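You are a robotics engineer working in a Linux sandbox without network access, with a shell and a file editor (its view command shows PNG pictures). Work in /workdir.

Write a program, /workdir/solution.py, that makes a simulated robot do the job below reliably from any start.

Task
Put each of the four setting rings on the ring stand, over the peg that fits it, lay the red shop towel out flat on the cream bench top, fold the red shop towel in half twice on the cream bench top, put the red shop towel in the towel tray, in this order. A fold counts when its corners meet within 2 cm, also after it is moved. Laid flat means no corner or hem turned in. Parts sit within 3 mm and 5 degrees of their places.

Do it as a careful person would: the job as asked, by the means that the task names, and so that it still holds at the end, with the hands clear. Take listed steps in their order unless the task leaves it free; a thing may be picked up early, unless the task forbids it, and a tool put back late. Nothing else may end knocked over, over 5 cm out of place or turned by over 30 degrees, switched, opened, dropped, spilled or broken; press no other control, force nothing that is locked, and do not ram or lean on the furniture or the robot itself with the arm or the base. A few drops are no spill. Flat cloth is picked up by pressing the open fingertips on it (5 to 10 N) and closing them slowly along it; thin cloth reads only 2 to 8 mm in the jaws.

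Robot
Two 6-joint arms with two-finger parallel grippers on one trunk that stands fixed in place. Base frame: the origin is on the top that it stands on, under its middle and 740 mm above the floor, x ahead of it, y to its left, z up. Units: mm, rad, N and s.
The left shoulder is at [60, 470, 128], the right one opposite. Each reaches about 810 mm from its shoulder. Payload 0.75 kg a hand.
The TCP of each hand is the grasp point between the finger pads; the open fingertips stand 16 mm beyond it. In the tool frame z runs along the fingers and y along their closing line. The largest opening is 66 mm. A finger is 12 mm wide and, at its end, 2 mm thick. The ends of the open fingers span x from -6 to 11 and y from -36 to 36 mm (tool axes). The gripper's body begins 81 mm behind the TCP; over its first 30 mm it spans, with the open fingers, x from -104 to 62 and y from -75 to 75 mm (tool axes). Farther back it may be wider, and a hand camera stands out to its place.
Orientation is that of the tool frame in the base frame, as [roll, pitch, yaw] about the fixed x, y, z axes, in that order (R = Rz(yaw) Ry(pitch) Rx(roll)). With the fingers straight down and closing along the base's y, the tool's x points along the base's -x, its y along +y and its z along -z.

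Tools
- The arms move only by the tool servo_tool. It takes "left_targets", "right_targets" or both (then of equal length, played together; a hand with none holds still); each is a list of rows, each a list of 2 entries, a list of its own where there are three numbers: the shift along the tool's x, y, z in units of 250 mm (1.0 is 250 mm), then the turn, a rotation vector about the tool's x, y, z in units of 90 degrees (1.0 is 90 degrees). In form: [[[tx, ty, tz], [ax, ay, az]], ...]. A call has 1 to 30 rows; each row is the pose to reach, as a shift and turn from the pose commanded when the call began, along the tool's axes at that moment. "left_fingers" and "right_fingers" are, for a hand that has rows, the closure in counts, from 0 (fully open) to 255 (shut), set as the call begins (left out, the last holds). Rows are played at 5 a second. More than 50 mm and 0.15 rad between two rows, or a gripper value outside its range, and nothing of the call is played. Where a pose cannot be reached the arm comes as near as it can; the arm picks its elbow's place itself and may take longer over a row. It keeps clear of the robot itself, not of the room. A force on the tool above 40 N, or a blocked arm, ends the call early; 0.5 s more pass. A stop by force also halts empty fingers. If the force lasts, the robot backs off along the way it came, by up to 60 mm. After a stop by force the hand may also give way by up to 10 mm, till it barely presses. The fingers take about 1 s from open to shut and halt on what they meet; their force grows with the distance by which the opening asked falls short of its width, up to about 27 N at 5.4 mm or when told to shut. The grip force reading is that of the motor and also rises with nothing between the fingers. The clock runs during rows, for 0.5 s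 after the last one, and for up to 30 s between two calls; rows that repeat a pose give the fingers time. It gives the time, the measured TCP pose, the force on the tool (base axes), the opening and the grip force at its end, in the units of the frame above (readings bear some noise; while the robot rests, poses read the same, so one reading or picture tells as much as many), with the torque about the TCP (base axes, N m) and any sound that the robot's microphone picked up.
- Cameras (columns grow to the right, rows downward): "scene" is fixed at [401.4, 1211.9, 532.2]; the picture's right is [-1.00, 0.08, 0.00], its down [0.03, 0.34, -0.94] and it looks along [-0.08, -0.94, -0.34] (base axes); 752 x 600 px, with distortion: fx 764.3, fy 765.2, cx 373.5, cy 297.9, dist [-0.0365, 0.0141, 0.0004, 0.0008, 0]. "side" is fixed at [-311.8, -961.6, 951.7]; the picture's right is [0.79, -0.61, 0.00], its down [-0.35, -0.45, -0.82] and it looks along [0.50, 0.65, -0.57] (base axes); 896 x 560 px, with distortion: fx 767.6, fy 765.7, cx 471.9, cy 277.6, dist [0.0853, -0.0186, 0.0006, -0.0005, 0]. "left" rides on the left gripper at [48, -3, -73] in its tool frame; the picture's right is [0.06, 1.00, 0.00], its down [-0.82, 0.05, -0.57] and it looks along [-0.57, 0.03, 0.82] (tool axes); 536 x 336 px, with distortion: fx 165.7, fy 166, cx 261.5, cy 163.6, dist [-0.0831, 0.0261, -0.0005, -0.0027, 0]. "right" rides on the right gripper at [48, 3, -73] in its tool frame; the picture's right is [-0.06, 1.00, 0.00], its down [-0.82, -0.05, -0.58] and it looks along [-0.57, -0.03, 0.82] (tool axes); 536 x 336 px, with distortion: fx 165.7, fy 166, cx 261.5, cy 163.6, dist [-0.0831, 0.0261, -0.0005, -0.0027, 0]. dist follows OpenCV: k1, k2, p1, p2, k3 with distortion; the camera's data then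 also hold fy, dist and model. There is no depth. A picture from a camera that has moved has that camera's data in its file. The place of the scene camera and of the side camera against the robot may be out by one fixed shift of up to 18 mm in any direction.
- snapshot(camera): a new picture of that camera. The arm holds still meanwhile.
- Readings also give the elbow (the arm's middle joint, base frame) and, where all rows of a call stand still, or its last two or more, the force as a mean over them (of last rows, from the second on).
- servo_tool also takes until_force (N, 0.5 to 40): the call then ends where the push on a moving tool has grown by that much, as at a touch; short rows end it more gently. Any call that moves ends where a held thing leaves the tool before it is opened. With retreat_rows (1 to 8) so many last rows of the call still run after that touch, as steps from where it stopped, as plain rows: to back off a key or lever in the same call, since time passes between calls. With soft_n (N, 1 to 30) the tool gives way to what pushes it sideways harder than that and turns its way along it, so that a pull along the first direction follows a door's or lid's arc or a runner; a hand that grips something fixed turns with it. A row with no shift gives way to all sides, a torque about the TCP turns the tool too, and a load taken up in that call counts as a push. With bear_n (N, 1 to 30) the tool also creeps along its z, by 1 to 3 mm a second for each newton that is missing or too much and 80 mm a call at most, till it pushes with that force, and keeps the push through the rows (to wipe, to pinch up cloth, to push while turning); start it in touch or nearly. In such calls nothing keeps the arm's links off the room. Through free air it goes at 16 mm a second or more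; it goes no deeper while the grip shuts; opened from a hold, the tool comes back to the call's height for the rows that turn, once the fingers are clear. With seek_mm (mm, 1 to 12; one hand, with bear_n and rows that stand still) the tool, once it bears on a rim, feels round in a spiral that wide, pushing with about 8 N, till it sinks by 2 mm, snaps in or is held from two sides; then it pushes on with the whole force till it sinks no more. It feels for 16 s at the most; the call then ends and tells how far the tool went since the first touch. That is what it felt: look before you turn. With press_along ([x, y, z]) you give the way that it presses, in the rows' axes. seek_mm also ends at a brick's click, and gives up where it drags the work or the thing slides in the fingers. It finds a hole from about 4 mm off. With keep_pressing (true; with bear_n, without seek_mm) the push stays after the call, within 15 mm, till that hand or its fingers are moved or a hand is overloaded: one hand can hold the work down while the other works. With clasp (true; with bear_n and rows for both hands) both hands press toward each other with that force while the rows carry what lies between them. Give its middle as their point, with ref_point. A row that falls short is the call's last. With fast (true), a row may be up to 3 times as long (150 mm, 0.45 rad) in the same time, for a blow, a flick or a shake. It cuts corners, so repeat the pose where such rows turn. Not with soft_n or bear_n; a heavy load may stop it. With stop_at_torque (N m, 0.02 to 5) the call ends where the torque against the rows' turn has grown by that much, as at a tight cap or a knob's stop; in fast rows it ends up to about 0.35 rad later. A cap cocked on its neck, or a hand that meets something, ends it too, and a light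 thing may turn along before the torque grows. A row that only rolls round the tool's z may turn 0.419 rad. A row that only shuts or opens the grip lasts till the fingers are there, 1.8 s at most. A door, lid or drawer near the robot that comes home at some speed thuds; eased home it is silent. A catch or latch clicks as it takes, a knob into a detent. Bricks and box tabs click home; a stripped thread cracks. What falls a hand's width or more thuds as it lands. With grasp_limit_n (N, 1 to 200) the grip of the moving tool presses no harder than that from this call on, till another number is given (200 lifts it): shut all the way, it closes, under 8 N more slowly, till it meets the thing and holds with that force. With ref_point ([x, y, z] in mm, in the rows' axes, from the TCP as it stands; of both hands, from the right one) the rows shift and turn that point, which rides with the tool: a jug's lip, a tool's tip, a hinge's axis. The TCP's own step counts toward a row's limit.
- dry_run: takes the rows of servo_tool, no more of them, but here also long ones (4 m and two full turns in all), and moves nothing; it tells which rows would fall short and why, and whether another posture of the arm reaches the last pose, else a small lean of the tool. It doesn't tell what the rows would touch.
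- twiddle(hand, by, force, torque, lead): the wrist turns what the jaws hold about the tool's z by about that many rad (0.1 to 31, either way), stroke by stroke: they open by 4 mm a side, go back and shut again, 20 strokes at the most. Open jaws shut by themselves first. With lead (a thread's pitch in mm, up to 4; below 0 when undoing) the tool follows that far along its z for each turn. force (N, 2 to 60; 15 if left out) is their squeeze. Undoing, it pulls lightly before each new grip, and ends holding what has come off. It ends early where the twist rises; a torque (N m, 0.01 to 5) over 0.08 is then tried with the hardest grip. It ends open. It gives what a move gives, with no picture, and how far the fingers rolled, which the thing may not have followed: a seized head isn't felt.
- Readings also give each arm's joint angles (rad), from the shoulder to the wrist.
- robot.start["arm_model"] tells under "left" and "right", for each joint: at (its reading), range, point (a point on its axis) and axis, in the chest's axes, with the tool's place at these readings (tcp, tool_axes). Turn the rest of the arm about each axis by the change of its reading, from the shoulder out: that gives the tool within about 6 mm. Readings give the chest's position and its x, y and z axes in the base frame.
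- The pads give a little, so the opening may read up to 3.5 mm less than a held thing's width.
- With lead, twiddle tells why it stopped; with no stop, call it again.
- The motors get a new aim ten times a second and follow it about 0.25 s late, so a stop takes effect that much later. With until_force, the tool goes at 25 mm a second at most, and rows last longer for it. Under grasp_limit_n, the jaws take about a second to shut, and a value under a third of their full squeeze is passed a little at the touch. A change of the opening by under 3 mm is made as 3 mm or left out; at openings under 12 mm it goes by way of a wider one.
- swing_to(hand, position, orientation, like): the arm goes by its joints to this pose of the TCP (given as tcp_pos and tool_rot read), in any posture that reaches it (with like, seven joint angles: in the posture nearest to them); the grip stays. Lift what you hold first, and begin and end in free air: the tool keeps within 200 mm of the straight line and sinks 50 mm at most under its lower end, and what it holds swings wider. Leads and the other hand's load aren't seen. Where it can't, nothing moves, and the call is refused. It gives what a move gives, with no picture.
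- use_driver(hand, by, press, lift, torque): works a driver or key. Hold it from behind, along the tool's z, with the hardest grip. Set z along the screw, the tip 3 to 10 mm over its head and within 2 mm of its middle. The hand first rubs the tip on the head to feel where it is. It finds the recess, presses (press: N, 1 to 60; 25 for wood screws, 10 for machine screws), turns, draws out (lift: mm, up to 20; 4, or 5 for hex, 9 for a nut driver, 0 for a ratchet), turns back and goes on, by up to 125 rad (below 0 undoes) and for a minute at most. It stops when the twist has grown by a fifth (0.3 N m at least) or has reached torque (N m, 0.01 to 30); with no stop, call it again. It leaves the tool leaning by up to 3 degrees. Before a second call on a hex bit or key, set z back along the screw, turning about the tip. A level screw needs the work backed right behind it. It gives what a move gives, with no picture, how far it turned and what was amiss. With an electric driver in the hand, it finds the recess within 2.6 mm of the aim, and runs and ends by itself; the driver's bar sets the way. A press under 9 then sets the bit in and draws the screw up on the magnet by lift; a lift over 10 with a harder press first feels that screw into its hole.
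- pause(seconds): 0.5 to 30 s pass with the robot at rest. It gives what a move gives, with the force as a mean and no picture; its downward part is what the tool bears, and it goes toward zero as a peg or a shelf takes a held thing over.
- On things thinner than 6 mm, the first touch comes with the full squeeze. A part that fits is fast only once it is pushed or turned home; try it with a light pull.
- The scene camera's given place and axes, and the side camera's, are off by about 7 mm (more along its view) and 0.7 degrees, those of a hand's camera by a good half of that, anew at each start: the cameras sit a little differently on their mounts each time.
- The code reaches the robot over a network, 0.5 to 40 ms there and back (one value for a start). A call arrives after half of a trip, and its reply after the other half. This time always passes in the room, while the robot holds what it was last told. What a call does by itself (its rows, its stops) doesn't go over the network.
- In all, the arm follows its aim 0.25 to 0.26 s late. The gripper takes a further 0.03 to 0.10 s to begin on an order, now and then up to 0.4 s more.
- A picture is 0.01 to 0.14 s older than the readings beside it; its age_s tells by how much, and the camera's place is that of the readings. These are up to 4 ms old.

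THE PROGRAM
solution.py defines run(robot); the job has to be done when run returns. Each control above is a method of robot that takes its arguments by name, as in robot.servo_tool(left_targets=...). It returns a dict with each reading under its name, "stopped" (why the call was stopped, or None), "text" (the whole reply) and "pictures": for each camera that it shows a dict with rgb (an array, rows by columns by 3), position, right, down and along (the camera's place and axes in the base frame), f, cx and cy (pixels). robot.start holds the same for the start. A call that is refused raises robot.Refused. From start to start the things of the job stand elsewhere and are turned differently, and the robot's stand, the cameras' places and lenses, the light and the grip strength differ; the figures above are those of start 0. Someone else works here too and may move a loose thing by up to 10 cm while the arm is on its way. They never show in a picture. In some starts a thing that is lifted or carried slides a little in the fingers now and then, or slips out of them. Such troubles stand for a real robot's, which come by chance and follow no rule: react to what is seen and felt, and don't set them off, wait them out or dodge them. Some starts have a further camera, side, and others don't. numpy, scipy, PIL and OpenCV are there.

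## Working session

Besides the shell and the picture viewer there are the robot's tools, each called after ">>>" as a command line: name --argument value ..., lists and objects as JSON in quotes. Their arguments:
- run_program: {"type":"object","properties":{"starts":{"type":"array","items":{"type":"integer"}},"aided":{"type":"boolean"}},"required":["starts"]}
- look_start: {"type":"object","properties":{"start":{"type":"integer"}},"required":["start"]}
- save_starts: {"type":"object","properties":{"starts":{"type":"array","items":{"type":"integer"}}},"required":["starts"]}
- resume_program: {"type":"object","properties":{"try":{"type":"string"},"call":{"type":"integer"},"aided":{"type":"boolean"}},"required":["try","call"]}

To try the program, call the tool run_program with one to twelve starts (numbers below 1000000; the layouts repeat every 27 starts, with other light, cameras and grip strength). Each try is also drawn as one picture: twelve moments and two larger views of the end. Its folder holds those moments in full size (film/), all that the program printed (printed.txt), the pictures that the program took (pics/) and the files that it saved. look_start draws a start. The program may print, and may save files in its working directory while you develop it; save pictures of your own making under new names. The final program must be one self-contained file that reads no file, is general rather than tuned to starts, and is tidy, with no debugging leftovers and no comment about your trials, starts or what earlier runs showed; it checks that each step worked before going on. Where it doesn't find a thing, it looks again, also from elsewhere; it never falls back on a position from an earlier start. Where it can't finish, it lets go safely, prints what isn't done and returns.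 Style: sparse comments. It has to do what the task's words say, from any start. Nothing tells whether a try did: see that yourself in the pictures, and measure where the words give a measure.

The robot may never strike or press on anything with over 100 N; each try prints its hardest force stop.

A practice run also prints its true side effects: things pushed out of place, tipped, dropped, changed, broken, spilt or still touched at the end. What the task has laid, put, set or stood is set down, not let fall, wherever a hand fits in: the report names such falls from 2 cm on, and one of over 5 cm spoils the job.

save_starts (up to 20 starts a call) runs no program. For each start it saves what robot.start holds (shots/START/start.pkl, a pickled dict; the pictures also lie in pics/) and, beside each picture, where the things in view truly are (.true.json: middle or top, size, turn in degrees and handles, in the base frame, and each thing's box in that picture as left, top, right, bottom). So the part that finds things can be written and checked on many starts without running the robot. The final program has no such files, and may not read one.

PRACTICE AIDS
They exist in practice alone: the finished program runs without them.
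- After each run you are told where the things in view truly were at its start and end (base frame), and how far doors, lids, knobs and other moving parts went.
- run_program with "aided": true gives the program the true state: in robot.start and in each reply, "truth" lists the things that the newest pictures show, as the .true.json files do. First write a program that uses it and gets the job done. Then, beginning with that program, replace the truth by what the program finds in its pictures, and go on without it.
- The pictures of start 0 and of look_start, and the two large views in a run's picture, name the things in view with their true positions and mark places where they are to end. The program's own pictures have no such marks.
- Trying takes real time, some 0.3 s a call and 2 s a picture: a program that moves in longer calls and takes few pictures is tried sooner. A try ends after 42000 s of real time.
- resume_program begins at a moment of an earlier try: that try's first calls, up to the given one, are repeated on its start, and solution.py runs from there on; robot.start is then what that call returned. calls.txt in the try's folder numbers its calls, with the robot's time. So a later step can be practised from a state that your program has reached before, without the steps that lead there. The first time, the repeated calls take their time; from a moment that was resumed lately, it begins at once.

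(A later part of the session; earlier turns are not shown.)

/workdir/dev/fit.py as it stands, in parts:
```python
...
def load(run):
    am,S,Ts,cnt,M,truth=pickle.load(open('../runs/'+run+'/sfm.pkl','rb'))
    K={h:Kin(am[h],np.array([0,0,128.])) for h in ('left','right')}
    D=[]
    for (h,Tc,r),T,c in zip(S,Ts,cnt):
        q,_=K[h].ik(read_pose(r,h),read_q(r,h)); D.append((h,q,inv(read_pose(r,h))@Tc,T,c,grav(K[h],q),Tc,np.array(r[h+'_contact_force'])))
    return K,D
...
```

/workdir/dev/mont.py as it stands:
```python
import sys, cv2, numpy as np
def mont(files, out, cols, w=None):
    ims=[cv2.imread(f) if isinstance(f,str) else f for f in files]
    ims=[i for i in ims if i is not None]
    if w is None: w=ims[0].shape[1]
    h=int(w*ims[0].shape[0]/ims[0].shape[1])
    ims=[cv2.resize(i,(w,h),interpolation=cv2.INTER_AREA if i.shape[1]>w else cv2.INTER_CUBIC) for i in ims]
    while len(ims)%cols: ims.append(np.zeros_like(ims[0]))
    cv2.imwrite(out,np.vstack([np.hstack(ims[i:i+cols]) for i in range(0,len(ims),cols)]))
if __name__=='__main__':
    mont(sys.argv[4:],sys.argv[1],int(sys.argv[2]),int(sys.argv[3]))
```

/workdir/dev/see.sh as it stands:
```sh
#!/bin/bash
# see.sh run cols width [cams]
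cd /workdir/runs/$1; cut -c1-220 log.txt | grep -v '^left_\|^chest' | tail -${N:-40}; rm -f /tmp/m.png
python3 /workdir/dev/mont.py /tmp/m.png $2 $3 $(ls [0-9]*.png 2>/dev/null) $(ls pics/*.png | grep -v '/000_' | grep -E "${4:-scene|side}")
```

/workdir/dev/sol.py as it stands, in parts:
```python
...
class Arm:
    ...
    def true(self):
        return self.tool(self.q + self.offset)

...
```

```bash
cd /workdir && cat src/b_calib.py src/c_scene.py
```

```text
# ---------------------------------------------------------------- self-calibration

# TCP (y as for the left arm), heading, lean and the way of the lean
SURVEY = [((330, 500, 270), 0.0, 0.0, 0.0), ((490, 440, 250), -0.1, 0.2, -0.1),
          ((470, 200, 260), 0.0, 0.25, -0.5), ((400, 60, 220), 0.2, 0.35, -0.9),
          ((300, 40, 240), -1.0, 0.2, -1.0), ((260, 150, 320), -1.1, -0.2, -1.1),
          ((230, 120, 170), -2.3, 0.0, 0.0), ((330, 130, 150), -0.6, 0.35, -2.0),
          ((340, 200, 190), 1.0, 0.2, 0.8), ((250, 260, 280), 0.0, -0.1, 0.0)]


def speckle(view, grid):
    """The bench's fine pattern as seen from above, and where it is seen."""
    tone = view.tones(1.2)
    light = tone[..., 0]
    slope = np.hypot(cv2.Sobel(light, cv2.CV_32F, 1, 0), cv2.Sobel(light, cv2.CV_32F, 0, 1)) / 8
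    bare = (norm(tone[..., 1:]) < 0.09) & (light > -0.75) & (slope < 0.022) & (view.rgb.max(2) < 252)
    points = grid.points()
    layers = np.dstack([blur(np.log(view.rgb.mean(2) + 5), 0.6), grow(bare, -2)]).astype(np.float32)
    top = view.sample(layers, points)
    seen = ((top[..., 1] > 0.99) & (view.grain(points) < 4)).astype(np.float32)

    def mean(image, sigma):
        return blur(image * seen, sigma) / (blur(seen, sigma) + 1e-6)

    band = (mean(top[..., 0], 1.0) - mean(top[..., 0], 3.5)) * seen
    return np.clip(band / (np.sqrt(mean(band * band, 7)) + 1e-3), -2.5, 2.5), seen


def match_speckle(first, second, search, half=16, stride=18):
    """Raster indices of patches of one top view and of their matches in another."""
    (a, seen_a), (b, seen_b) = first, second
    shared = cv2.blur(seen_a * seen_b, (2 * half + 1,) * 2)
    r = half + search
    found = []
    for i, j in np.argwhere(shared[r:-r:stride, r:-r:stride] > 0.65) * stride + r:
        patch = a[i - half:i + half + 1, j - half:j + half + 1]
        score = cv2.matchTemplate(b[i - r:i + r + 1, j - r:j + r + 1], patch, cv2.TM_CCORR) / patch.size
        _, best, _, (x, y) = cv2.minMaxLoc(score)
        if best < 0.3 or not (0 < x < 2 * search and 0 < y < 2 * search):
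            continue
        dy, dx = [0.5 * (p - n) / (p - 2 * best + n - 1e-9)
                  for p, n in (score[[y - 1, y + 1], x], score[y, [x - 1, x + 1]])]
        score[max(0, y - 3):y + 4, max(0, x - 3):x + 4] = 0
        if score.max() < 0.8 * best:
            found.append([[i, j], [i + y + dy - search, j + x + dx - search]])
    return np.array(found).reshape(-1, 2, 2)


def calibrate(arms, views):
    """Fit joint offsets and camera mounts so that all views agree on the bench's pattern."""
    grid = Grid((0, -680), (740, 680), 2.0)
    spread = np.tile([0.04] * 6 + [6.0] * 3 + [0.005] * 3, 2)

    def adopt(x):
        for arm, p in zip(arms.values(), (x * spread).reshape(2, 12)):
            arm.offset, arm.mount_error = p[:6], pose(p[6:9], rot(p[9:]))
        for view in views:
            view.place()

    def misfit(x):
        adopt(x)
        T = np.array([view.T for view in views])
        A, B = T[pairs[:, 0]], T[pairs[:, 1]]
        d = np.einsum("nij,nj->ni", A[:, :3, :3], rays[:, 0])
        p = A[:, :3, 3] - d * (A[:, 2, 3] / d[:, 2])[:, None]
        c = np.einsum("nji,nj->ni", B[:, :3, :3], p - B[:, :3, 3])
        return (c[:, :2] / c[:, 2:] - rays[:, 1, :2]) * views[0].K[0, 0]

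    x = np.zeros(24)
    adopt(x)
    for search, scales in ((28, (12, 5, 2)), (14, (4, 1.5)), (4, (1.0, 0.6))):
        tops = [speckle(view, grid) for view in views]
        pairs, rays = [], []
        for i, j in itertools.combinations(range(len(views)), 2):
            for ends in at(grid.place(match_speckle(tops[i], tops[j], search)), 0):
                c = np.array([carry(invert(views[k].T), p) for k, p in zip((i, j), ends)])
                pairs.append((i, j))
                rays.append(c / c[:, 2:])
        if len(pairs) < 40:
            return False
        pairs, rays = np.array(pairs), np.array(rays)
        for scale in scales:
            for _ in range(2):
                weight = 1 / np.hypot(scale, norm(misfit(x)))[:, None]
                x = least_squares(lambda p: np.r_[(misfit(p) * weight).ravel(), 2 * p], x, max_nfev=3).x
        error = norm(misfit(x))
        dbg('calib', search, len(error), 'median', np.median(error), 'good', np.mean(error < 1.2))  #DBG
    across = np.array([views[i].arm is not views[j].arm for i, j in pairs])
    dbg('across', np.sum(across & (error < 1.2)), (x * spread).reshape(2, 12) * ([1000] * 6 + [1] * 3 + [1000] * 3))  #DBG
    return np.sum(error < 1.2) > 200 and np.sum(across & (error < 1.2)) > 25


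def survey(rig, rise=0.0):
    """Pictures of the whole bench from both hands, one arm at a time."""
    views = []
    rig.travel({h: arm.rest for h, arm in rig.arms.items()}, floor=200)
    for hand, arm in rig.arms.items():
        side = np.sign(arm.shoulder[1])
        mounts, taken = [], []
        for (x, y, z), heading, lean, toward in SURVEY:
            goal = pose([x, side * y, z + rise], attitude(side * heading, lean, side * toward))
            rig.travel({hand: goal}, rest=0)
            rig.pause()
            taken.append(rig.look(hand))
            mounts.append(invert(arm.reading) @ arm.tool(taken[-1].q))
        rig.travel({hand: arm.rest}, rest=0)
        # the mount as given, freed from the readings' noise
        drift = pose(np.median([T[:3, 3] for T in mounts], 0), rot(np.median([turn_of(T[:3, :3]) for T in mounts], 0)))
        arm.mount_given = drift @ arm.mount_given
        for view in taken:
            view.q = arm.joints(arm.tool(view.q) @ invert(drift))
            view.place()
        views += taken
    return views


# ---------------------------------------------------------------- the things on the bench

RINGS = ("tiny", "small", "middle", "large")
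OUTER = np.array([16.0, 19.0, 23.0, 27.0])
BORE = np.array([4.0, 7.0, 10.0, 14.0])
PEG_AT = np.array([-92.0, -40.0, 18.0, 84.0])
RING_HIGH, BASE_HIGH, PEG_HIGH, TRAY_HIGH, HEAP_HIGH = 16.0, 20.0, 42.0, 30.0, 85.0
STAND_HALF = np.array([120.0, 34.0])
TRAY_HALF = np.array([117.5, 117.5])

BRIGHT, STEEL, BROWN, BLUE = np.eye(4)


def traits(tone):
    """How bright, steely, brown and blue each place is; each steps by about 1 at a thing's edge."""
    light, red, blue = np.moveaxis(tone, -1, 0)
    steel = np.clip(6 * (blue - red), -0.3, 1.2) * np.clip((0.45 - blue) / 0.15, 0, 1)
    return np.stack([1.2 * light, steel, 1.6 * (red - blue), 0.8 * (blue - red)], -1)


def is_red(tone):
    return tone[..., 1] + tone[..., 2] - np.maximum(tone[..., 2] - 0.15, 0) * 2 > 0.36


def top_view(views, grid, z):
    """The tones at height z, each place from the views that show it best."""
    points = grid.points(z)
    total, weights = 0.0, 1e-12
    for view in views:
        tone = view.sample(view.unhidden(), points, np.nan)
        weight = np.isfinite(tone[..., :1]) / np.maximum(view.grain(points), 0.3)[..., None] ** 6
        total, weights = total + np.nan_to_num(tone) * weight, weights + weight
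    return (total / weights).astype(np.float32), weights[..., 0] > 1e-6


def fit_outline(views, outline, place, spread, reaches, hide=None):
    """Snap a modelled outline to the edges in the pictures; gives the place and how well it agrees."""
    place, spread = np.array(place, float), np.array(spread, float)
    tones = [traits(view.unhidden(0.6)) for view in views]
    for view, tone in zip(views, tones):
        if hide is not None:
            tone[view.cover(hide)] = np.nan
    agree, seen = 0, 1
    for reach in reaches:
        rows, seen = [], 1
        for view, tone in zip(views, tones):
            points, normals, weights = outline(view.eye, place)
            grain = view.grain(points)
            t = np.linspace(-1, 1, 41) * (reach + 1.5 * grain[:, None])
            profile = view.sample(tone, points[:, None] + at(normals, 0)[:, None] * t[..., None], np.nan)
            profile = np.einsum("ntc,nc->nt", profile, weights)
            k = int(np.clip(1.3 * np.median(grain / (t[:, 1] - t[:, 0])), 1, 10))
            fall = np.nan_to_num(profile[:, :-2 * k] - profile[:, 2 * k:])
            ridge = np.maximum(fall - 0.75 * fall.max(1, keepdims=True), 0) + 1e-9
            offset = np.sum(ridge * t[:, k:-k], 1) / ridge.sum(1)
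            visible = np.isfinite(profile[:, 20]) & (grain < 4)
            sight, slopes = points - view.eye, []
            for nudge in np.diag(spread):
                d = (outline(view.eye, place + 1e-4 * nudge)[0] - points) / 1e-4
                slopes.append(np.sum(normals * (d - sight * d[:, 2:] / sight[:, 2:])[:, :2], 1))
            rows.append(np.column_stack(slopes + [offset, 0.3 + 0.35 * grain])[visible & (fall.max(1) > 0.18)])
            seen += visible.sum()
        rows = np.vstack(rows)
        if len(rows) < 8:
            return place, 0, 0.0
        slopes, offset, noise = rows[:, :-2], rows[:, -2], rows[:, -1]
        step = np.zeros(len(place))
        for scale in (reach, reach / 2, reach / 4, reach / 4):
            weight = 1 / noise / np.hypot(1, (offset - slopes @ step) / max(scale, 0.7))
            A = slopes * weight[:, None]
            step = np.linalg.solve(A.T @ A + np.eye(len(place)), A.T @ (offset * weight))
        place = place + step * spread
        agree = np.sum(np.abs(offset - slopes @ step) < 1.6 * noise + 0.2)
    return place, agree, agree / seen


def box_outline(eye, place, half, high, weights):
    points, normals = [], []
    for normal in np.round(compass(4)):
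        reach = np.abs(across(normal)) @ half - 6
        edge = carry(frame(place), at(normal * half + np.outer(np.arange(-reach, reach, 9), across(normal)), 0))
        normal = frame(place)[:2, :2] @ normal
        points.append(at(edge, 0.0 if (eye - edge[0])[:2] @ normal > 0 else high))
        normals.append(np.tile(normal, (len(edge), 1)))
    points = np.vstack(points)
    return points, np.vstack(normals), np.tile(weights, (len(points), 1))


def tray_outline(eye, place):
    return box_outline(eye, place, TRAY_HALF, TRAY_HIGH, BLUE)


def pegs_of(stand):
    return stand[:2] + np.outer(PEG_AT, way(stand[2]))


def stand_outline(eye, place, seated=()):
    parts = [box_outline(eye, place, STAND_HALF - 0.7, BASE_HIGH, BROWN - BRIGHT / 4)]
    normals = compass(24)
    for i, centre in enumerate(pegs_of(place)):
        radius, high = (OUTER[i], BASE_HIGH + RING_HIGH) if i in seated else (BORE[i], PEG_HIGH - 2)
        weights = BROWN if i in seated else (BROWN - BRIGHT) / 2
        facing = (eye[:2] - centre) @ normals.T > radius
        points = at(centre + radius * normals, np.where(facing, BASE_HIGH, high))
        parts.append((points, -normals, np.tile(weights, (len(points), 1))))
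    return [np.vstack(p) for p in zip(*parts)]


def fit_ring(view, i, centre, reaches=(3, 1.5, 1.5)):
    """Refine the middle of a ring's top face; also gives the share of its edges that is there."""
    normals = compass(36)
    edges = at(np.vstack([(OUTER[i] - 0.3) * normals, (BORE[i] - 0.3) * normals]), 0)

    def outline(eye, place):
        return at(place, centre[2]) + edges, np.vstack([normals, -normals]), np.repeat([STEEL, BRIGHT], len(normals), 0)

    place, agree, share = fit_outline([view], outline, centre[:2], (5, 5), reaches)
    return at(place, centre[2]), share * (agree > 15)


def fit_held_ring(view, i, centre):
    """The top face's middle of a ring between the fingers, whatever lies behind it, and how distinct it is."""
    light = view.tones(0.8)[..., 0]
    slope = np.dstack([cv2.Sobel(light, cv2.CV_32F, 1, 0), cv2.Sobel(light, cv2.CV_32F, 0, 1)]) / 8
    shifts = np.stack(np.meshgrid(*[np.arange(-15, 15.1, 0.3)] * 2), -1).reshape(-1, 1, 2)
    score = 0.0
    for radius, signed in ((OUTER[i] - 0.3, False), (BORE[i] - 0.2, True)):
        pixels = view.project(centre + at(radius * compass(40), 0))
        normals = unit(across(np.roll(pixels, -1, 0) - np.roll(pixels, 1, 0)))
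        normals *= np.sign(np.sum(normals * (pixels - pixels.mean(0))))
        rise = np.sum(cv2.remap(slope, (pixels + shifts).astype(np.float32), None, cv2.INTER_LINEAR) * normals, -1)
        score = score + np.sqrt(np.maximum(rise, 0) if signed else np.abs(rise)).mean(1)
    sight = unit(view.rays(view.project(centre) + shifts[score.argmax(), 0]))
    return view.eye + sight * norm(centre - view.eye), score.max() / np.median(score)


def ring_likeness(tone, cell):
    """For each size, how much each place of a top view looks like that ring."""
    steel = np.clip(traits(tone) @ STEEL, 0, 1) * (tone[..., 0] > -1.2)
    light = np.clip(tone[..., 0], -1.3, 0.1)
    span = np.arange(-int(34 / cell), int(34 / cell) + 1) * cell
    r = np.hypot(*np.meshgrid(span, span))

    def mean(image, inner, outer):
        kernel = np.clip(np.minimum(r - inner, outer - r) / cell + 0.5, 0, 1)
        return cv2.filter2D(image.astype(np.float32), -1, kernel / kernel.sum())

    scores = []
    for outer, bore in zip(OUTER, BORE):
        face = mean(steel, outer - 4, outer - 0.5) - mean(steel, outer + 1, outer + 4.5)
        hole = mean(light, bore + 0.5, bore + 3.5) - mean(light, bore - 3.5, bore - 0.5)
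        scores.append(np.sqrt(np.maximum(face, 0) * np.clip(hole / 0.5, 0, 1)) * mean(steel, bore + 2, outer - 2))
    return np.array(scores)


def spot_rings(views, grid, allowed, z=RING_HIGH):
    """Places that look like rings, each with its likeness to the four sizes."""
    tone, seen = top_view(views, grid, z)
    scores = ring_likeness(tone, grid.cell) * (allowed & seen)
    found = []
    for _ in range(6):
        i, j = np.unravel_index(scores.max(0).argmax(), grid.shape)
        if scores[:, i, j].max() < 0.2:
            break
        near = norm(grid.xy - grid.xy[i, j])
        found.append((at(grid.xy[i, j], z), scores[:, near < 5].max(1)))
        scores[:, near < 28] = 0
    return found


def rectangle_of(grid, mask):
    """Middle, direction of the long side and the two lengths of a blob."""
    (x, y), (a, b), turn = cv2.minAreaRect(grid.xy[mask])
    return np.array([x, y, np.radians(turn) + (0 if a > b else np.pi / 2)]), max(a, b), min(a, b)


def box_gap(points, place, half, high):
    local = np.abs(carry(invert(frame(place)), points)[..., :2]) - half
    return solid_gap(np.concatenate([local, points[..., 2:] - high], -1))


def post_gap(points, centre, radius, high):
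    return solid_gap(np.stack([norm(points[..., :2] - centre[:2]) - radius, points[..., 2] - high], -1))


def solid_gap(d):
    return norm(np.maximum(d, 0)) + np.minimum(d.max(-1), 0)


def hand_points(width):
    """Points on the outside of a hand, in its tool frame."""
    points = [(x, side * (width / 2 + y), TIP - s)
              for s in (0, 5, 11, 18, 27, 40, 60, 80) for side in (1, -1)
              for x in (-6 - 0.15 * s, 0, 6 + 0.3 * s) for y in (0, min(2 + 0.42 * s, 34))]
    points += itertools.product((-35, 35), (-75, -38, 0, 38, 75), (-81, -111))
    points += [(x, y, z) for x, z in ((-70, -85), (-104, -85), (-125, -115), (-100, -140)) for y in (-25, 25)]
    points += [(x, y, z) for x, z in ((52, -70), (62, -81), (64, -110)) for y in (-15, 15)]
    points += itertools.product((-40, 40), (-40, 40), (-150, -200))
    return np.array(points, float)


class World:
    """Where things were last seen."""

    def __init__(self, arms):
        self.bases = [arm.shoulder[:2] for arm in arms.values()]
        self.low = self.high = self.tray = self.stand = self.heap = None
        self.rings, self.seated = {}, set()

    def on_bench(self, xy, margin=0.0):
        xy = np.asarray(xy)[..., :2]
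        return np.all((xy > self.low + margin) & (xy < self.high - margin), -1)

    def robot_gap(self, points):
        gaps = [post_gap(points, np.zeros(2), 58, 170), post_gap(points, np.zeros(2), 28, 2000)]
        for base in self.bases:
            gaps += [post_gap(points, base, 135, 25), post_gap(points, base, 95, 200)]
        return np.min(gaps, 0)

    def gap(self, points, skip=()):
        """Distance of points from all that stands on or behind the bench."""
        gaps = [self.robot_gap(points), self.high[0] + 15 - points[..., 0]]
        if "tray" not in skip:
            gaps.append(box_gap(points, self.tray, TRAY_HALF, TRAY_HIGH))
        if "stand" not in skip:
            gaps.append(box_gap(points, self.stand, STAND_HALF, BASE_HIGH))
        for i, peg in enumerate(pegs_of(self.stand)):
            if ("peg", i) not in skip:
                gaps.append(post_gap(points, peg, BORE[i], PEG_HIGH))
            if i in self.seated and ("peg", i) not in skip:
                gaps.append(post_gap(points, peg, OUTER[i], BASE_HIGH + RING_HIGH))
        gaps += [post_gap(points, p, OUTER[i], p[2]) for i, p in self.rings.items() if ("ring", i) not in skip]
        if self.heap is not None and "towel" not in skip:
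            gaps += [post_gap(points, p, 14, p[2]) for p in self.heap]
        return np.min(gaps, 0)

    def read(self, views):
        """Find everything in pictures of the whole bench; gives the names of what is missing."""
        grid = Grid((-60, -760), (800, 760), 2.0)
        tone, seen = top_view(views, grid, 0.0)
        bare = seen & (norm(tone[..., 1:]) < 0.06) & (tone[..., 0] > -0.7)
        bare = largest(grow(grow(bare, 4), -9))
        rows, columns = np.flatnonzero(bare.sum(1) > 200), np.flatnonzero(bare.sum(0) > 80)
        if len(rows) < 200 or len(columns) < 400:
            return ["bench"]
        self.low = grid.place([0, columns[0] - 5])
        self.high = grid.place([rows[-1] + 5, columns[-1] + 5])
        grid = Grid(self.low, self.high, 1.5)
        free = self.robot_gap(grid.points(5.0)) > 0
        tone, _ = top_view(views, grid, BASE_HIGH)
        missing = [name for name, found in (("tray", self.find_tray(views, grid, tone)),
                                            ("stand", self.find_stand(views, grid, tone))) if not found]
        if "stand" not in missing:
            free &= box_gap(grid.points(5.0), self.stand, STAND_HALF, BASE_HIGH) > 0
        self.find_heap(grid, tone)
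        self.name_rings(spot_rings(views, grid, free))
        return missing + [RINGS[i] + " ring" for i in range(4) if i not in self.rings and i not in self.seated]

    def around(self, centre, half, cell):
        return Grid(np.maximum(centre[:2] - half, self.low), np.minimum(centre[:2] + half, self.high), cell)

    def read_rings(self, view, centre):
        """Note the rings near a place; gives the sizes seen."""
        grid, sizes = self.around(centre, 170, 1.0), set()
        free = (self.robot_gap(grid.points(5.0)) > 0) & (view.grain(grid.points()) < 3)
        for top, _ in spot_rings([view], grid, free):
            fits = [fit_ring(view, i, top) for i in range(4)]
            i = int(np.argmax([share for _, share in fits]))
            dbg('ring at', top, [round(share, 2) for _, share in fits])  #DBG
            if fits[i][1] > 0.6 and i not in sizes | self.seated:
                self.rings[i] = fits[i][0]
                sizes.add(i)
        return sizes

    def find_tray(self, views, grid, tone):
        blue = largest(grow(grow(traits(tone) @ BLUE > 0.5, -1), 4))
        if blue.sum() * grid.cell ** 2 < 15000:
            return False
        rough = rectangle_of(grid, blue)[0]
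        place, agree, _ = fit_outline(views, tray_outline, rough, (5, 5, 0.1), (25, 12, 5, 3))
        if agree > 35:
            self.tray = place
        return agree > 35

    def find_stand(self, views, grid, tone):
        brown = largest(grow(grow((tone[..., 1] > 0.17) & (tone[..., 2] < -0.08), 2), -4))
        if brown.sum() * grid.cell ** 2 < 3000:
            return False
        rough = rectangle_of(grid, brown)[0]
        fits = [self.fit_stand(views, rough + [*(shift * way(rough[2])), turn], (14, 7, 3, 2))
                for turn in (0, np.pi) for shift in (0, -25, 25)]
        place, agree, share = max(fits, key=lambda fit: fit[1])
        if share > 0.4:
            self.stand = place
        return share > 0.4

    def fit_stand(self, views, place, reaches, hide=None):
        near = sorted(views, key=lambda view: norm(view.eye - at(place, 0)))[:6]
        return fit_outline(near, lambda eye, p: stand_outline(eye, p, self.seated), place, (5, 5, 0.1), reaches, hide)

    def find_heap(self, grid, tone):
        """The towel as a set of posts, higher toward its middle."""
        red = largest(grow(is_red(tone), -2))
        self.heap = None
        if red.sum() * grid.cell ** 2 > 4000:
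            depth = cv2.distanceTransform(red.astype(np.uint8), cv2.DIST_L2, 5) * grid.cell
            every = np.s_[::int(20 / grid.cell), ::int(20 / grid.cell)]
            self.heap = at(grid.xy[every], np.minimum(40 + 2 * depth[every], HEAP_HIGH))[red[every]]

    def name_rings(self, found):
        loose = [i for i in range(4) if i not in self.seated]
        found = found + [(None, np.zeros(4))] * len(loose)
        best = max(itertools.permutations(range(len(found)), len(loose)),
                   key=lambda order: sum(found[k][1][i] for i, k in zip(loose, order)))
        self.rings = {i: found[k][0] for i, k in zip(loose, best) if found[k][1][i] > 0.2}
```

```bash
cd /workdir && cat src/d_rings.py dev/x_r1.py dev/off.py dev/lay.py; cat runs/023_start10/log.txt | cut -c1-250
```

```text
# ---------------------------------------------------------------- rings

LEANS = np.radians(np.arange(0, 56, 5))


def look_pose(arm, point, distance, heading=None):
    """The most upright pose that shows a point from that far."""
    outward = arm.outward(point)
    for lean in np.arange(0, 1.2, 0.05):
        R = attitude(outward if heading is None else heading, lean, outward)
        T = pose(point - R[:, 2] * distance, R)
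        if arm.reaches(T):
            break
    return T


def look_around(rig, world):
    """Find everything anew."""
    missing = world.read(survey(rig))
    if missing:
        missing = world.read(survey(rig, rise=45))
    dbg('look_around', missing)  #DBG
    return missing


def ring_grip(top, heading, lean):
    """The pose in which a hand holds a ring whose top face is at `top`."""
    R = attitude(heading, lean)
    beyond = (8.5 - 6 * np.sin(lean)) / np.cos(lean)
    return pose(top - 5 * UP + R[:, 2] * (beyond - TIP), R)


def ring_points(top, i):
    rim = at(OUTER[i] * compass(12), 0) + top
    return np.vstack([rim, rim - RING_HIGH * UP])


def peg_viewpoint(T, i):
    """From the pose of a seated ring to one that shows its peg behind the held ring."""
    return shifted(T, at(unit(-T[:2, 0]) * (OUTER[i] + 12 - 70 * norm(T[:2, 2])), 62.0))


class Rings:
    def __init__(self, rig, world):
        self.rig, self.world = rig, world
        self.held = None

    def seat_of(self, i):
        return at(pegs_of(self.world.stand)[i], BASE_HIGH + RING_HIGH)

    def find(self, i):
        """Look where the ring was, then from farther off."""
        rig, world = self.rig, self.world
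        if i in world.rings:
            was = world.rings[i]
            arm = min(rig.arms.values(), key=lambda a: a.span(was))
            rig.make_room(arm.name)
            for back, distance in ((15, 110), (100, 170), (-50, 190)):
                aim = was - at(back * way(arm.outward(was)), 0)
                rig.travel({arm.name: look_pose(arm, aim, distance)}, floor=CLEAR, widths={arm.name: OPEN})
                if i in world.read_rings(rig.look(arm.name), was):
                    return
        raise Lost("can't find the %s ring" % RINGS[i])

    def best_grip(self, arm, top, i, lean, on_peg=False):
        """The roomiest way to hold a ring at that place with that lean, and its cost."""
        skip = [("ring", i)] + (["stand", ("peg", i)] if on_peg else [])
        hand = hand_points(min(OPEN, 2 * OUTER[i] + (10 if on_peg else 18)))
        best = (np.inf, None)
        for turn in np.radians(np.arange(-120, 121, 10)):
            T = ring_grip(top, arm.outward(top) + turn, lean)
            if arm.reaches(T, 600) and (not on_peg or arm.reaches(peg_viewpoint(T, i), 595)):
                room = self.world.gap(carry(T, hand), skip).min()
                cost = 40 / max(room, 0.1) + 1.5 * abs(turn) + 12 * lean + 0.2 * max(arm.stretch(T) - 578, 0)
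                if room > 1.5 and cost < best[0]:
                    best = (cost, T)
        return best

    def free_spot(self, arm, i, lean, other=None):
        """Where one hand can set a ring down, best near its peg, for the other to take it."""
        spots = at(Grid((200, -420), (600, 420), 25.0).xy.reshape(-1, 2), RING_HIGH)
        room = self.world.gap(spots, [("ring", i)])
        cost = 0.1 * norm(spots - (self.seat_of(i) if other else arm.true[:3, 3])) + np.maximum(90 - room, 0)
        cost += np.maximum(arm.span(spots) - 545 - 170 * np.sin(lean), 0)
        cost += np.maximum((other or arm).span(spots) - 545, 0)
        for spot in spots[np.argsort(cost + 1e3 * (room < OUTER[i] + 25))[:60]]:
            T = self.best_grip(arm, spot, i, lean)[1]
            if T is not None:
                return T
        raise Trouble("no room to set a ring down")

    def plan(self, i):
        """The hand, its lean and, if it can't serve the peg itself, the hand that will."""
        arms, top = list(self.rig.arms.values()), self.world.rings[i]
        picks = np.array([[self.best_grip(a, top, i, lean)[0] for lean in LEANS] for a in arms])
        puts = np.array([[self.best_grip(a, self.seat_of(i), i, lean, True)[0] for lean in LEANS] for a in arms])
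        if np.isinf(picks.min()) or np.isinf(puts.min()):
            raise Trouble("the %s ring or its peg is out of reach" % RINGS[i])
        direct = (picks + puts).min() < picks.min() + puts.min() + 12 * LEANS[puts.min(0).argmin()] + 7
        a, k = np.unravel_index((picks + puts if direct else picks).argmin(), picks.shape)
        return arms[a], LEANS[k], None if direct else arms[puts.min(1).argmin()]

    def pick(self, arm, i, lean):
        rig, world, hand = self.rig, self.world, arm.name
        T = self.best_grip(arm, world.rings[i], i, lean)[1]
        rig.make_room(hand)
        rig.travel({hand: shifted(T, 45 * UP - 20 * T[:3, 2])}, floor=CLEAR, widths={hand: OPEN})
        top, share = fit_ring(rig.look(hand), i, world.rings[i], (7, 3, 1.5))
        dbg('pick', RINGS[i], hand, 'lean', np.degrees(lean), 'share', share, 'shift', top - world.rings[i])  #DBG
        if share < 0.55:
            raise Trouble("the %s ring has moved" % RINGS[i])
        T, world.rings[i] = shifted(T, top - world.rings[i]), top
        rig.move({hand: shifted(T, 30 * UP)}, step=12, widths={hand: 2 * OUTER[i] + 18}, rest=0)
        rig.creep(hand, [shifted(T, z * UP) for z in (17, 6, 0)])
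        rig.grip({hand: 0})
        dbg('  width', arm.width, 'D', 2 * OUTER[i], carry(invert(T), arm.true[:3, 3]))  #DBG
        if not -4.5 < arm.width - 2 * OUTER[i] < 2.5:
            rig.grip({hand: 2 * OUTER[i] + 18}, rows=3)
            raise Trouble("missed the %s ring" % RINGS[i])
        self.held = arm, i, lean, carry(invert(arm.true), top) * [1, 0, 1]

    def check_hold(self, view):
        """Where the held ring is, provided that it has stayed put in the fingers."""
        arm, i, _, inside = self.held
        expected = carry(view.tool, inside)
        top, distinct = fit_held_ring(view, i, expected)
        dbg('  hold', distinct, inside, carry(invert(view.tool), top) - inside, 'w', arm.width)  #DBG
        if distinct < 1.6 or norm(top - expected) > 2.2 or arm.width < 2 * OUTER[i] - 5:
            raise Trouble("the %s ring has slipped" % RINGS[i])
        return top

    def bring(self, goal):
        """Carry the ring level, over bare bench where that can be, and as low as the way allows."""
        arm, i, _, inside = self.held
        here, skip = arm.true, [("ring", i)]
        a, b = here[:2, 3], goal[:2, 3]
        vias = (a + b) / 2 + 40 * Grid((-4, -4), (5, 5), 1.0).xy.reshape(-1, 2)
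        t = np.linspace(0, 1, 12)[:, None, None]
        room = self.world.gap(at(np.vstack([a + t * (vias - a), b + t * (vias - b)]), 5.0), skip)
        cost = (norm(vias - a) + norm(vias - b)) * (1 + 5 * np.mean(room < OUTER[i] + 15, 0))
        cost += 0.1 * norm(vias - (a + b) / 2)
        reachable = (arm.span(vias) > 270) & (arm.span(vias) < max(arm.span(a), arm.span(b), 550))
        via = pose(at(vias[np.argmin(cost + 1e4 * ~reachable)], 0), blend(here, goal, 0.5)[:3, :3])
        points = np.vstack([carry(invert(here), ring_points(carry(here, inside), i)), hand_points(2 * OUTER[i])])
        for z in (40.0, 60.0, 85.0, 105.0, 140.0):
            route = [self.rig.raised(arm, T, z) for T in (here, via, goal)]
            swept = [carry(blend(A, B, s), points) for A, B in zip(route, route[1:]) for s in t.ravel()]
            if self.world.gap(np.vstack(swept), skip).min() > 10:
                break
        self.rig.move({arm.name: route + [goal]}, step=25)

    def let_go(self, clearance):
        arm, i, _, _ = self.held
        self.rig.grip({arm.name: 2 * OUTER[i] + clearance}, rows=3)
        self.held = None
        self.rig.move({arm.name: self.rig.raised(arm, arm.true, arm.true[2, 3] + 30)}, step=8, rest=0)

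    def set_down(self, other=None):
        arm, i, lean, inside = self.held
        T = self.free_spot(arm, i, lean, other)
        self.bring(shifted(T, 25 * UP))
        self.rig.move({arm.name: shifted(T, 4 * UP)}, step=8)
        self.rig.press(arm.name, 4)
        dbg('  set down', carry(invert(T), arm.true[:3, 3]))  #DBG
        self.world.rings[i] = at(carry(arm.true, inside), RING_HIGH)
        self.let_go(18)

    def sight_peg(self):
        """Bring the ring over its peg and measure both; gives the pose that seats it."""
        rig, world = self.rig, self.world
        arm, i, lean, _ = self.held
        T = self.best_grip(arm, self.seat_of(i), i, lean, True)[1]
        if T is None:
            raise Trouble("can't get the %s ring over its peg" % RINGS[i])
        self.bring(peg_viewpoint(T, i))
        view = rig.look(arm.name)
        top = self.check_hold(view)
        place, agree, share = world.fit_stand([view], world.stand, (9, 4, 2, 1.5), ring_points(top, i))
        dbg('  stand', place - world.stand, agree, share)  #DBG
        if share < 0.5 or agree < 25:
            raise Lost("the ring stand has moved")
        world.stand = place
        return pose(self.seat_of(i) - T[:3, :3] @ carry(invert(view.tool), top), T[:3, :3])

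    def thread(self):
        rig, (arm, i, _, _) = self.rig, self.held
        T, rim = self.sight_peg(), PEG_HIGH - BASE_HIGH
        rig.move({arm.name: shifted(T, (rim + 32) * UP)}, step=12, rest=0)
        rig.creep(arm.name, [shifted(T, (rim + z) * UP) for z in (19, 10, 4, -2)])
        for wiggle, enough in ((1.5, 4), (2.5, 13), (3.0, 17)):
            rig.press(arm.name, 7.5, wiggle)
            short = arm.true[2, 3] - T[2, 3]
            dbg('  pressed', wiggle, arm.true[:3, 3] - T[:3, 3], arm.force)  #DBG
            if short < enough:
                break
        else:
            rig.move({arm.name: shifted(arm.true, 25 * UP)}, step=8)
            rig.get_in_step(arm.name)
            raise Trouble("the %s ring doesn't go on its peg" % RINGS[i])
        self.let_go(10)
        self.world.rings.pop(i)
        if short > 4:
            self.push_home(arm, i, pose(at(arm.true[:3, 3], T[2, 3]), T[:3, :3]))
        self.world.seated.add(i)

    def push_home(self, arm, i, seat):
        """Press on the ring's face on both sides of the peg, which also tells its height."""
        rig, face = self.rig, shifted(seat, (RING_HIGH - 2.5) * UP)
        rig.get_in_step(arm.name, shifted(face, 45 * UP))
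        rig.grip({arm.name: OUTER[i] + BORE[i]}, rows=3)
        rig.creep(arm.name, [shifted(face, z * UP) for z in (30, 20)])
        rig.press(arm.name, 6)
        short = arm.true[2, 3] - face[2, 3]
        dbg('  pushed home', short)  #DBG
        rig.move({arm.name: rig.raised(arm, arm.true, face[2, 3] + 30)}, step=8, rest=0)
        if short > 5:
            raise Trouble("the %s ring sits high on its peg" % RINGS[i])

    def free_hand(self):
        """After trouble: set down what is still held, or note where it fell."""
        if self.held and self.held[0].width > 2 * OUTER[self.held[1]] - 5:
            try:
                self.set_down()
            except Trouble:
                self.rig.pause()
        if self.held:
            arm, i, _, _ = self.held
            self.rig.pause(1.0)
            if arm.width > 2 * OUTER[i] - 5:
                self.rig.press(arm.name, 4)
            self.world.rings[i] = at(arm.true[:3, 3], RING_HIGH)
            self.let_go(18)

    def check_stand(self):
        """Forget the rings that aren't seen on their pegs."""
        rig, world = self.rig, self.world
        arm = min(rig.arms.values(), key=lambda a: a.span(world.stand))
        rig.make_room(arm.name)
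        for distance in (120, 190):
            aim = at(world.stand[:2] - 25 * way(arm.outward(world.stand)), BASE_HIGH)
            rig.travel({arm.name: look_pose(arm, aim, distance)}, floor=CLEAR, widths={arm.name: OPEN})
            view = rig.look(arm.name)
            place, _, share = world.fit_stand([view], world.stand, (12, 5, 2.5, 2))
            if share > 0.5:
                world.stand = place
                brown = traits(view.unhidden()) @ BROWN
                faces = [view.sample(brown, self.seat_of(i) + at((OUTER[i] - 3) * compass(24), 0)) for i in range(4)]
                dbg('check stand', share, [np.mean(face > 0.5) for face in faces])  #DBG
                world.seated -= {i for i, face in enumerate(faces) if np.mean(face > 0.5) > 0.25}
                return
        raise Lost("the ring stand has moved")

    def seat_all(self):
        world, order, stale = self.world, [0, 1, 2, 3], False
        for _ in range(24):
            loose = [i for i in order if i not in world.seated]
            try:
                if stale:
                    stale = False
                    look_around(self.rig, world)
                if not loose:
                    self.check_stand()
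                    if len(world.seated) == 4:
                        return
                    continue
                self.find(loose[0])
                arm, lean, other = self.plan(loose[0])
                self.pick(arm, loose[0], lean)
                if other is None:
                    self.thread()
                else:
                    self.set_down(other)
            except Trouble as trouble:
                dbg('TROUBLE', trouble)  #DBG
                print('trouble', trouble)  #DBG
                self.free_hand()
                stale = isinstance(trouble, Lost)
                order = [i for i in order if i not in loose[:1]] + loose[:1]


def rt(i=None):
    S=truth('ring stand'); P=pegs_of(np.r_[S['centre'][:2],np.radians(S['yaw'])])
    for k in range(4):
        if i in (None,k):
            t=truth(RINGS[k]+' setting ring'); dbg('  truth',RINGS[k],np.array(t['centre'])-at(P[k],28),'tilt',t['tilt'],'stand',S['centre'],S['yaw'])
def run(robot):
    robot=Spy(robot); rig=Rig(robot)
    views=survey(rig); dbg('cal',calibrate(rig.arms,views))
    world=World(rig.arms); dbg(world.read(views))
    checkpoint(rig,world=world.__dict__)
    R=Rings(rig,world); R.seat_all()
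    rig.travel({h:a.rest for h,a in rig.arms.items()},floor=CLEAR); snap('scene'); rt()
    checkpoint(rig,world=world.__dict__); print(world.seated)
from sol import *
import json
from mont import mont
class FakeArm:
    def __init__(s,n): s.name=n
def load_views(run,calls=None,recal=True):
    run='/workdir/runs/'+run if not run.startswith('/') else run
    out=[]; f=open(run+'/views.pkl','rb'); arms=None
    if os.path.exists(run+'/calib.pkl') and recal:
        c=pickle.load(open(run+'/calib.pkl','rb')); arms={}
        for h,d in c['arms'].items(): a=Arm.__new__(Arm); a.__dict__.update(d); arms[h]=a
        qs={k:q for k,h,q in c['q']}
    import glob
    files={h:sorted([x for x in glob.glob(run+'/pics/*_%s.png'%h) if not os.path.basename(x).startswith('000_')],key=lambda x:int(os.path.basename(x).split('_')[0])) for h in HANDS}
    while True:
        try: d=pickle.load(f)
        except EOFError: break
        name=files[d['hand']].pop(0) if files[d['hand']] else None
        if calls is not None and d['call'] not in calls: continue
        v=View.__new__(View); im=cv2.imdecode(d['png'],1) if 'png' in d else cv2.imread(name)
        if im is None: continue
        v.rgb=np.ascontiguousarray(im[...,::-1]); v.K=d['K']; v.dist=d['dist']; v.T=d['T']; v.tool=d['tool']; v.q=d['q']; v.width=d['width']; v.bench=None; v.call=d['call']; v.truth=d['truth']
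        v.arm=arms[d['hand']] if arms else FakeArm(d['hand'])
        if arms and v.call in qs: v.q=qs[v.call]; v.place()
        out.append(v)
    return out
def crop(v,p,half=40,k=6,lines=(),img=None):
    u=np.round(v.project(p)).astype(int); im=cv2.copyMakeBorder(v.rgb[...,::-1] if img is None else img,400,400,400,400,0)
    u=np.clip(u,-200,700)
    o=cv2.resize(im[u[1]-half+400:u[1]+half+400,u[0]-half+400:u[0]+half+400],None,fx=k,fy=k,interpolation=cv2.INTER_CUBIC)
    for P in lines:
        for x in (v.project(P)-u+half+0.5)*k-0.5:
            if np.abs(x).max()<5000: cv2.circle(o,(int(round(x[0])),int(round(x[1]))),1,(0,255,0),-1)
    return o
def circ(c,r,z,n=24): return at(np.array(c)[:2]+r*way(np.arange(n)*2*np.pi/n),z)
from vis import *
import json,glob
from mont import mont
def things(s):
    T={}
    for s2 in (s%27,s%27+27):
      for f in glob.glob(f'/workdir/shots/{s2}/pics/*.true.json'):
        for t in json.load(open(f))['things']: T[t['name']+('_top' if 'top' in t else '')]=t
    return T
if __name__=='__main__':
  ims=[]
  for s in range(27):
    T=things(s); im=np.full((300,460,3),255,np.uint8); px=lambda x,y:(int(230-y/3.1),int(255-x/3.1))
    def rect(c,sz,yaw,col,th=-1):
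        a=np.radians(yaw);R=np.array([[np.cos(a),-np.sin(a)],[np.sin(a),np.cos(a)]])
        P=np.array([px(*(c[:2]+R@(np.array(k)*sz[:2]/2))) for k in ((1,1),(1,-1),(-1,-1),(-1,1))]); cv2.fillPoly(im,[P],col) if th<0 else cv2.polylines(im,[P],True,col)
    b=T['cream bench top_top']; rect(np.array(b['top']),np.array(b['size']),b['yaw'],(200,225,230))
    for n,col in (('towel tray',(200,80,0)),('ring stand',(20,70,130))): t=T[n]; rect(np.array(t['centre']),np.array(t['size']),t['yaw'],col)
    cv2.circle(im,px(*T['red shop towel']['centre'][:2]),28,(0,0,220),1)
    for n in ('tiny','small','middle','large'): t=T[n+' setting ring']; cv2.circle(im,px(*t['centre'][:2]),int(t['size'][0]/6.2),(90,90,90),-1)
    for y in (470,-470):
        cv2.circle(im,px(60,y),int(135/3.1),(0,0,0),-1)
        for r in (579,712): cv2.circle(im,px(60,y),int(r/3.1),(0,150,0),1)
    cv2.circle(im,px(0,0),18,(0,0,0),-1); rect(np.array([-10,230]),np.array([0,300]),0,(255,0,255),1)
    cv2.putText(im,str(s),(5,20),0,0.7,(0,0,0),2); ims.append(im)
  mont(ims,'/tmp/m.png',5,400)
[182 285s] towel [[115, -133, 1], [402, -128, 1], [405, 181, 3], [98, 168, 1]] open 0.92 top 17.00
[186 293s] pressed left [ 0.59 -2.58  0.72] [-0.29  1.66 11.32] tips z [1.41 0.03] y.n 1.00
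[186 293s] pressed right [-0.83  1.37  0.49] [-0.68 -1.45 10.52] tips z [-0.16  1.15] y.n -1.00
[187 295s] shut left [ 1.82 -1.8   1.12] w 2.00
[187 295s] shut right [2.08 0.31 1.08] w 2.00
[189 295s] towel [[120, -134, 2], [392, -132, 1], [401, 179, 3], [103, 159, 2]] open 0.93 top 16.00
[193 301s] towel [[293, -130, 103], [391, -132, 1], [400, 178, 3], [287, 169, 112]] open 0.55 top 125.00
[198 305s] towel [[371, -133, 5], [402, -131, 1], [401, 177, 1], [383, 171, 5]] open 0.51 top 19.00
[198 305s] meet 0-1 [-31.  -2.   4.] 3-2 [-18.  -6.   4.] max all 311.47
[198 305s] checkpoint 198
[200 307s] towel [[368, -128, 14], [406, -130, 1], [405, 174, 1], [381, 169, 12]] open 0.51 top 20.00
[200 307s] meet 0-1 [-38.   2.  13.] 3-2 [-24.  -5.  11.] max all 304.54
[205 314s] towel [[411, -130, 22], [423, -129, 1], [412, 176, 2], [394, 172, 12]] open 0.51 top 22.00
[205 314s] meet 0-1 [-12.  -1.  21.] 3-2 [-18.  -4.  10.] max all 306.65
[205 314s] checkpoint 205
```

```bash
cd /workdir && ls runs/023_start10 runs/023_start10/pics runs/023_start10/film; N=0 dev/see.sh 023_start10 4 480; cat start0/pics/000_scene.true.json 2>/dev/null | head -5; python3 - <<'E'
import json,glob
for f in sorted(glob.glob('/workdir/runs/023_start10/pics/*.true.json'))[-1:]:
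    print(f); 
    for t in json.load(open(f))['things']:
        if 'towel' in t['name']: print(t)
for f in sorted(glob.glob('/workdir/shots/10/pics/*.true.json'))[-1:]:
    print(f); 
    for t in json.load(open(f))['things']:
        print(t)
E
```

```text
runs/023_start10:
0188_aleft.png
0189_aright.png
0194_bleft.png
0195_bright.png
0202_cleft.png
0203_cright.png
calls.txt
ck_198.pkl
ck_205.pkl
ck_last.pkl
film
film.png
log.txt
pics
printed.txt
solution.py
views.pkl

runs/023_start10/film:
00_285s.png
01_285s.png
02_301s.png
03_301s.png
04_301s.png
05_301s.png
06_305s.png
07_305s.png
08_314s.png
09_314s.png
10_314s.png
11_314s.png

runs/023_start10/pics:
215_left.json
215_left.png
216_side.json
216_side.png
222_left.json
222_left.png
223_right.json
223_right.png
228_scene.json
228_scene.png
229_left.json
229_left.png
230_right.json
230_right.png
233_scene.json
233_scene.png
235_side.json
235_side.png
237_left.json
237_left.png
238_right.json
238_right.png
240_scene.json
240_scene.png
/workdir/shots/10/pics/000_side.true.json
{'name': 'ring stand', 'centre': [523.0, 306.0, 21.0], 'size': [240.0, 68.0, 42.0], 'yaw': 7.0, 'tilt': 0, 'foot_top_z': [0.0, 42.0], 'box': [266, 353, 418, 417]}
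{'name': 'tiny setting ring', 'centre': [628.0, -235.0, 8.0], 'size': [32.0, 32.0, 16.0], 'yaw': -108.0, 'tilt': 0, 'foot_top_z': [0.0, 16.0], 'box': [390, 144, 406, 160]}
{'name': 'small setting ring', 'centre': [564.0, -315.0, 8.0], 'size': [38.0, 38.0, 16.0], 'yaw': 28.0, 'tilt': 0, 'foot_top_z': [0.0, 16.0], 'box': [428, 126, 445, 142]}
{'name': 'middle setting ring', 'centre': [498.0, -215.0, 8.0], 'size': [46.0, 46.0, 16.0], 'yaw': 88.0, 'tilt': 0, 'foot_top_z': [0.0, 16.0], 'box': [440, 161, 462, 181]}
{'name': 'large setting ring', 'centre': [581.0, -113.0, 8.0], 'size': [54.0, 54.0, 16.0], 'yaw': 62.0, 'tilt': 0, 'foot_top_z': [0.0, 16.0], 'box': [386, 185, 412, 210]}
{'name': 'red shop towel', 'centre': [303.0, 429.0, 20.0], 'corners': [[264.0, 345.0, 1.0], [363.0, 380.0, 13.0], [338.0, 532.0, 1.0], [233.0, 472.0, 14.0]], 'top_z': 80.0, 'own_corners': [[286.0, 424.0, 1.0], [237.0, 378.0, 16.0], [253.0, 390.0, 19.0], [338.0, 532.0, 1.0]], 'lies_open': 0.22, 'box': [377, 446, 502, 567]}
{'name': 'cream bench top', 'top': [335.0, 30.0, 0.0], 'size': [1230.0, 790.0], 'yaw': -90.0}
{'name': 'towel tray', 'top': [320.0, -320.0, 4.0], 'size': [227.0, 227.0], 'yaw': -90.0}
{'name': 'towel tray', 'centre': [320.0, -320.0, 15.0], 'size': [235.0, 235.0, 30.0], 'yaw': -90.0, 'tilt': 0, 'foot_top_z': [0.0, 30.0], 'box': [480, 107, 605, 206]}
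```

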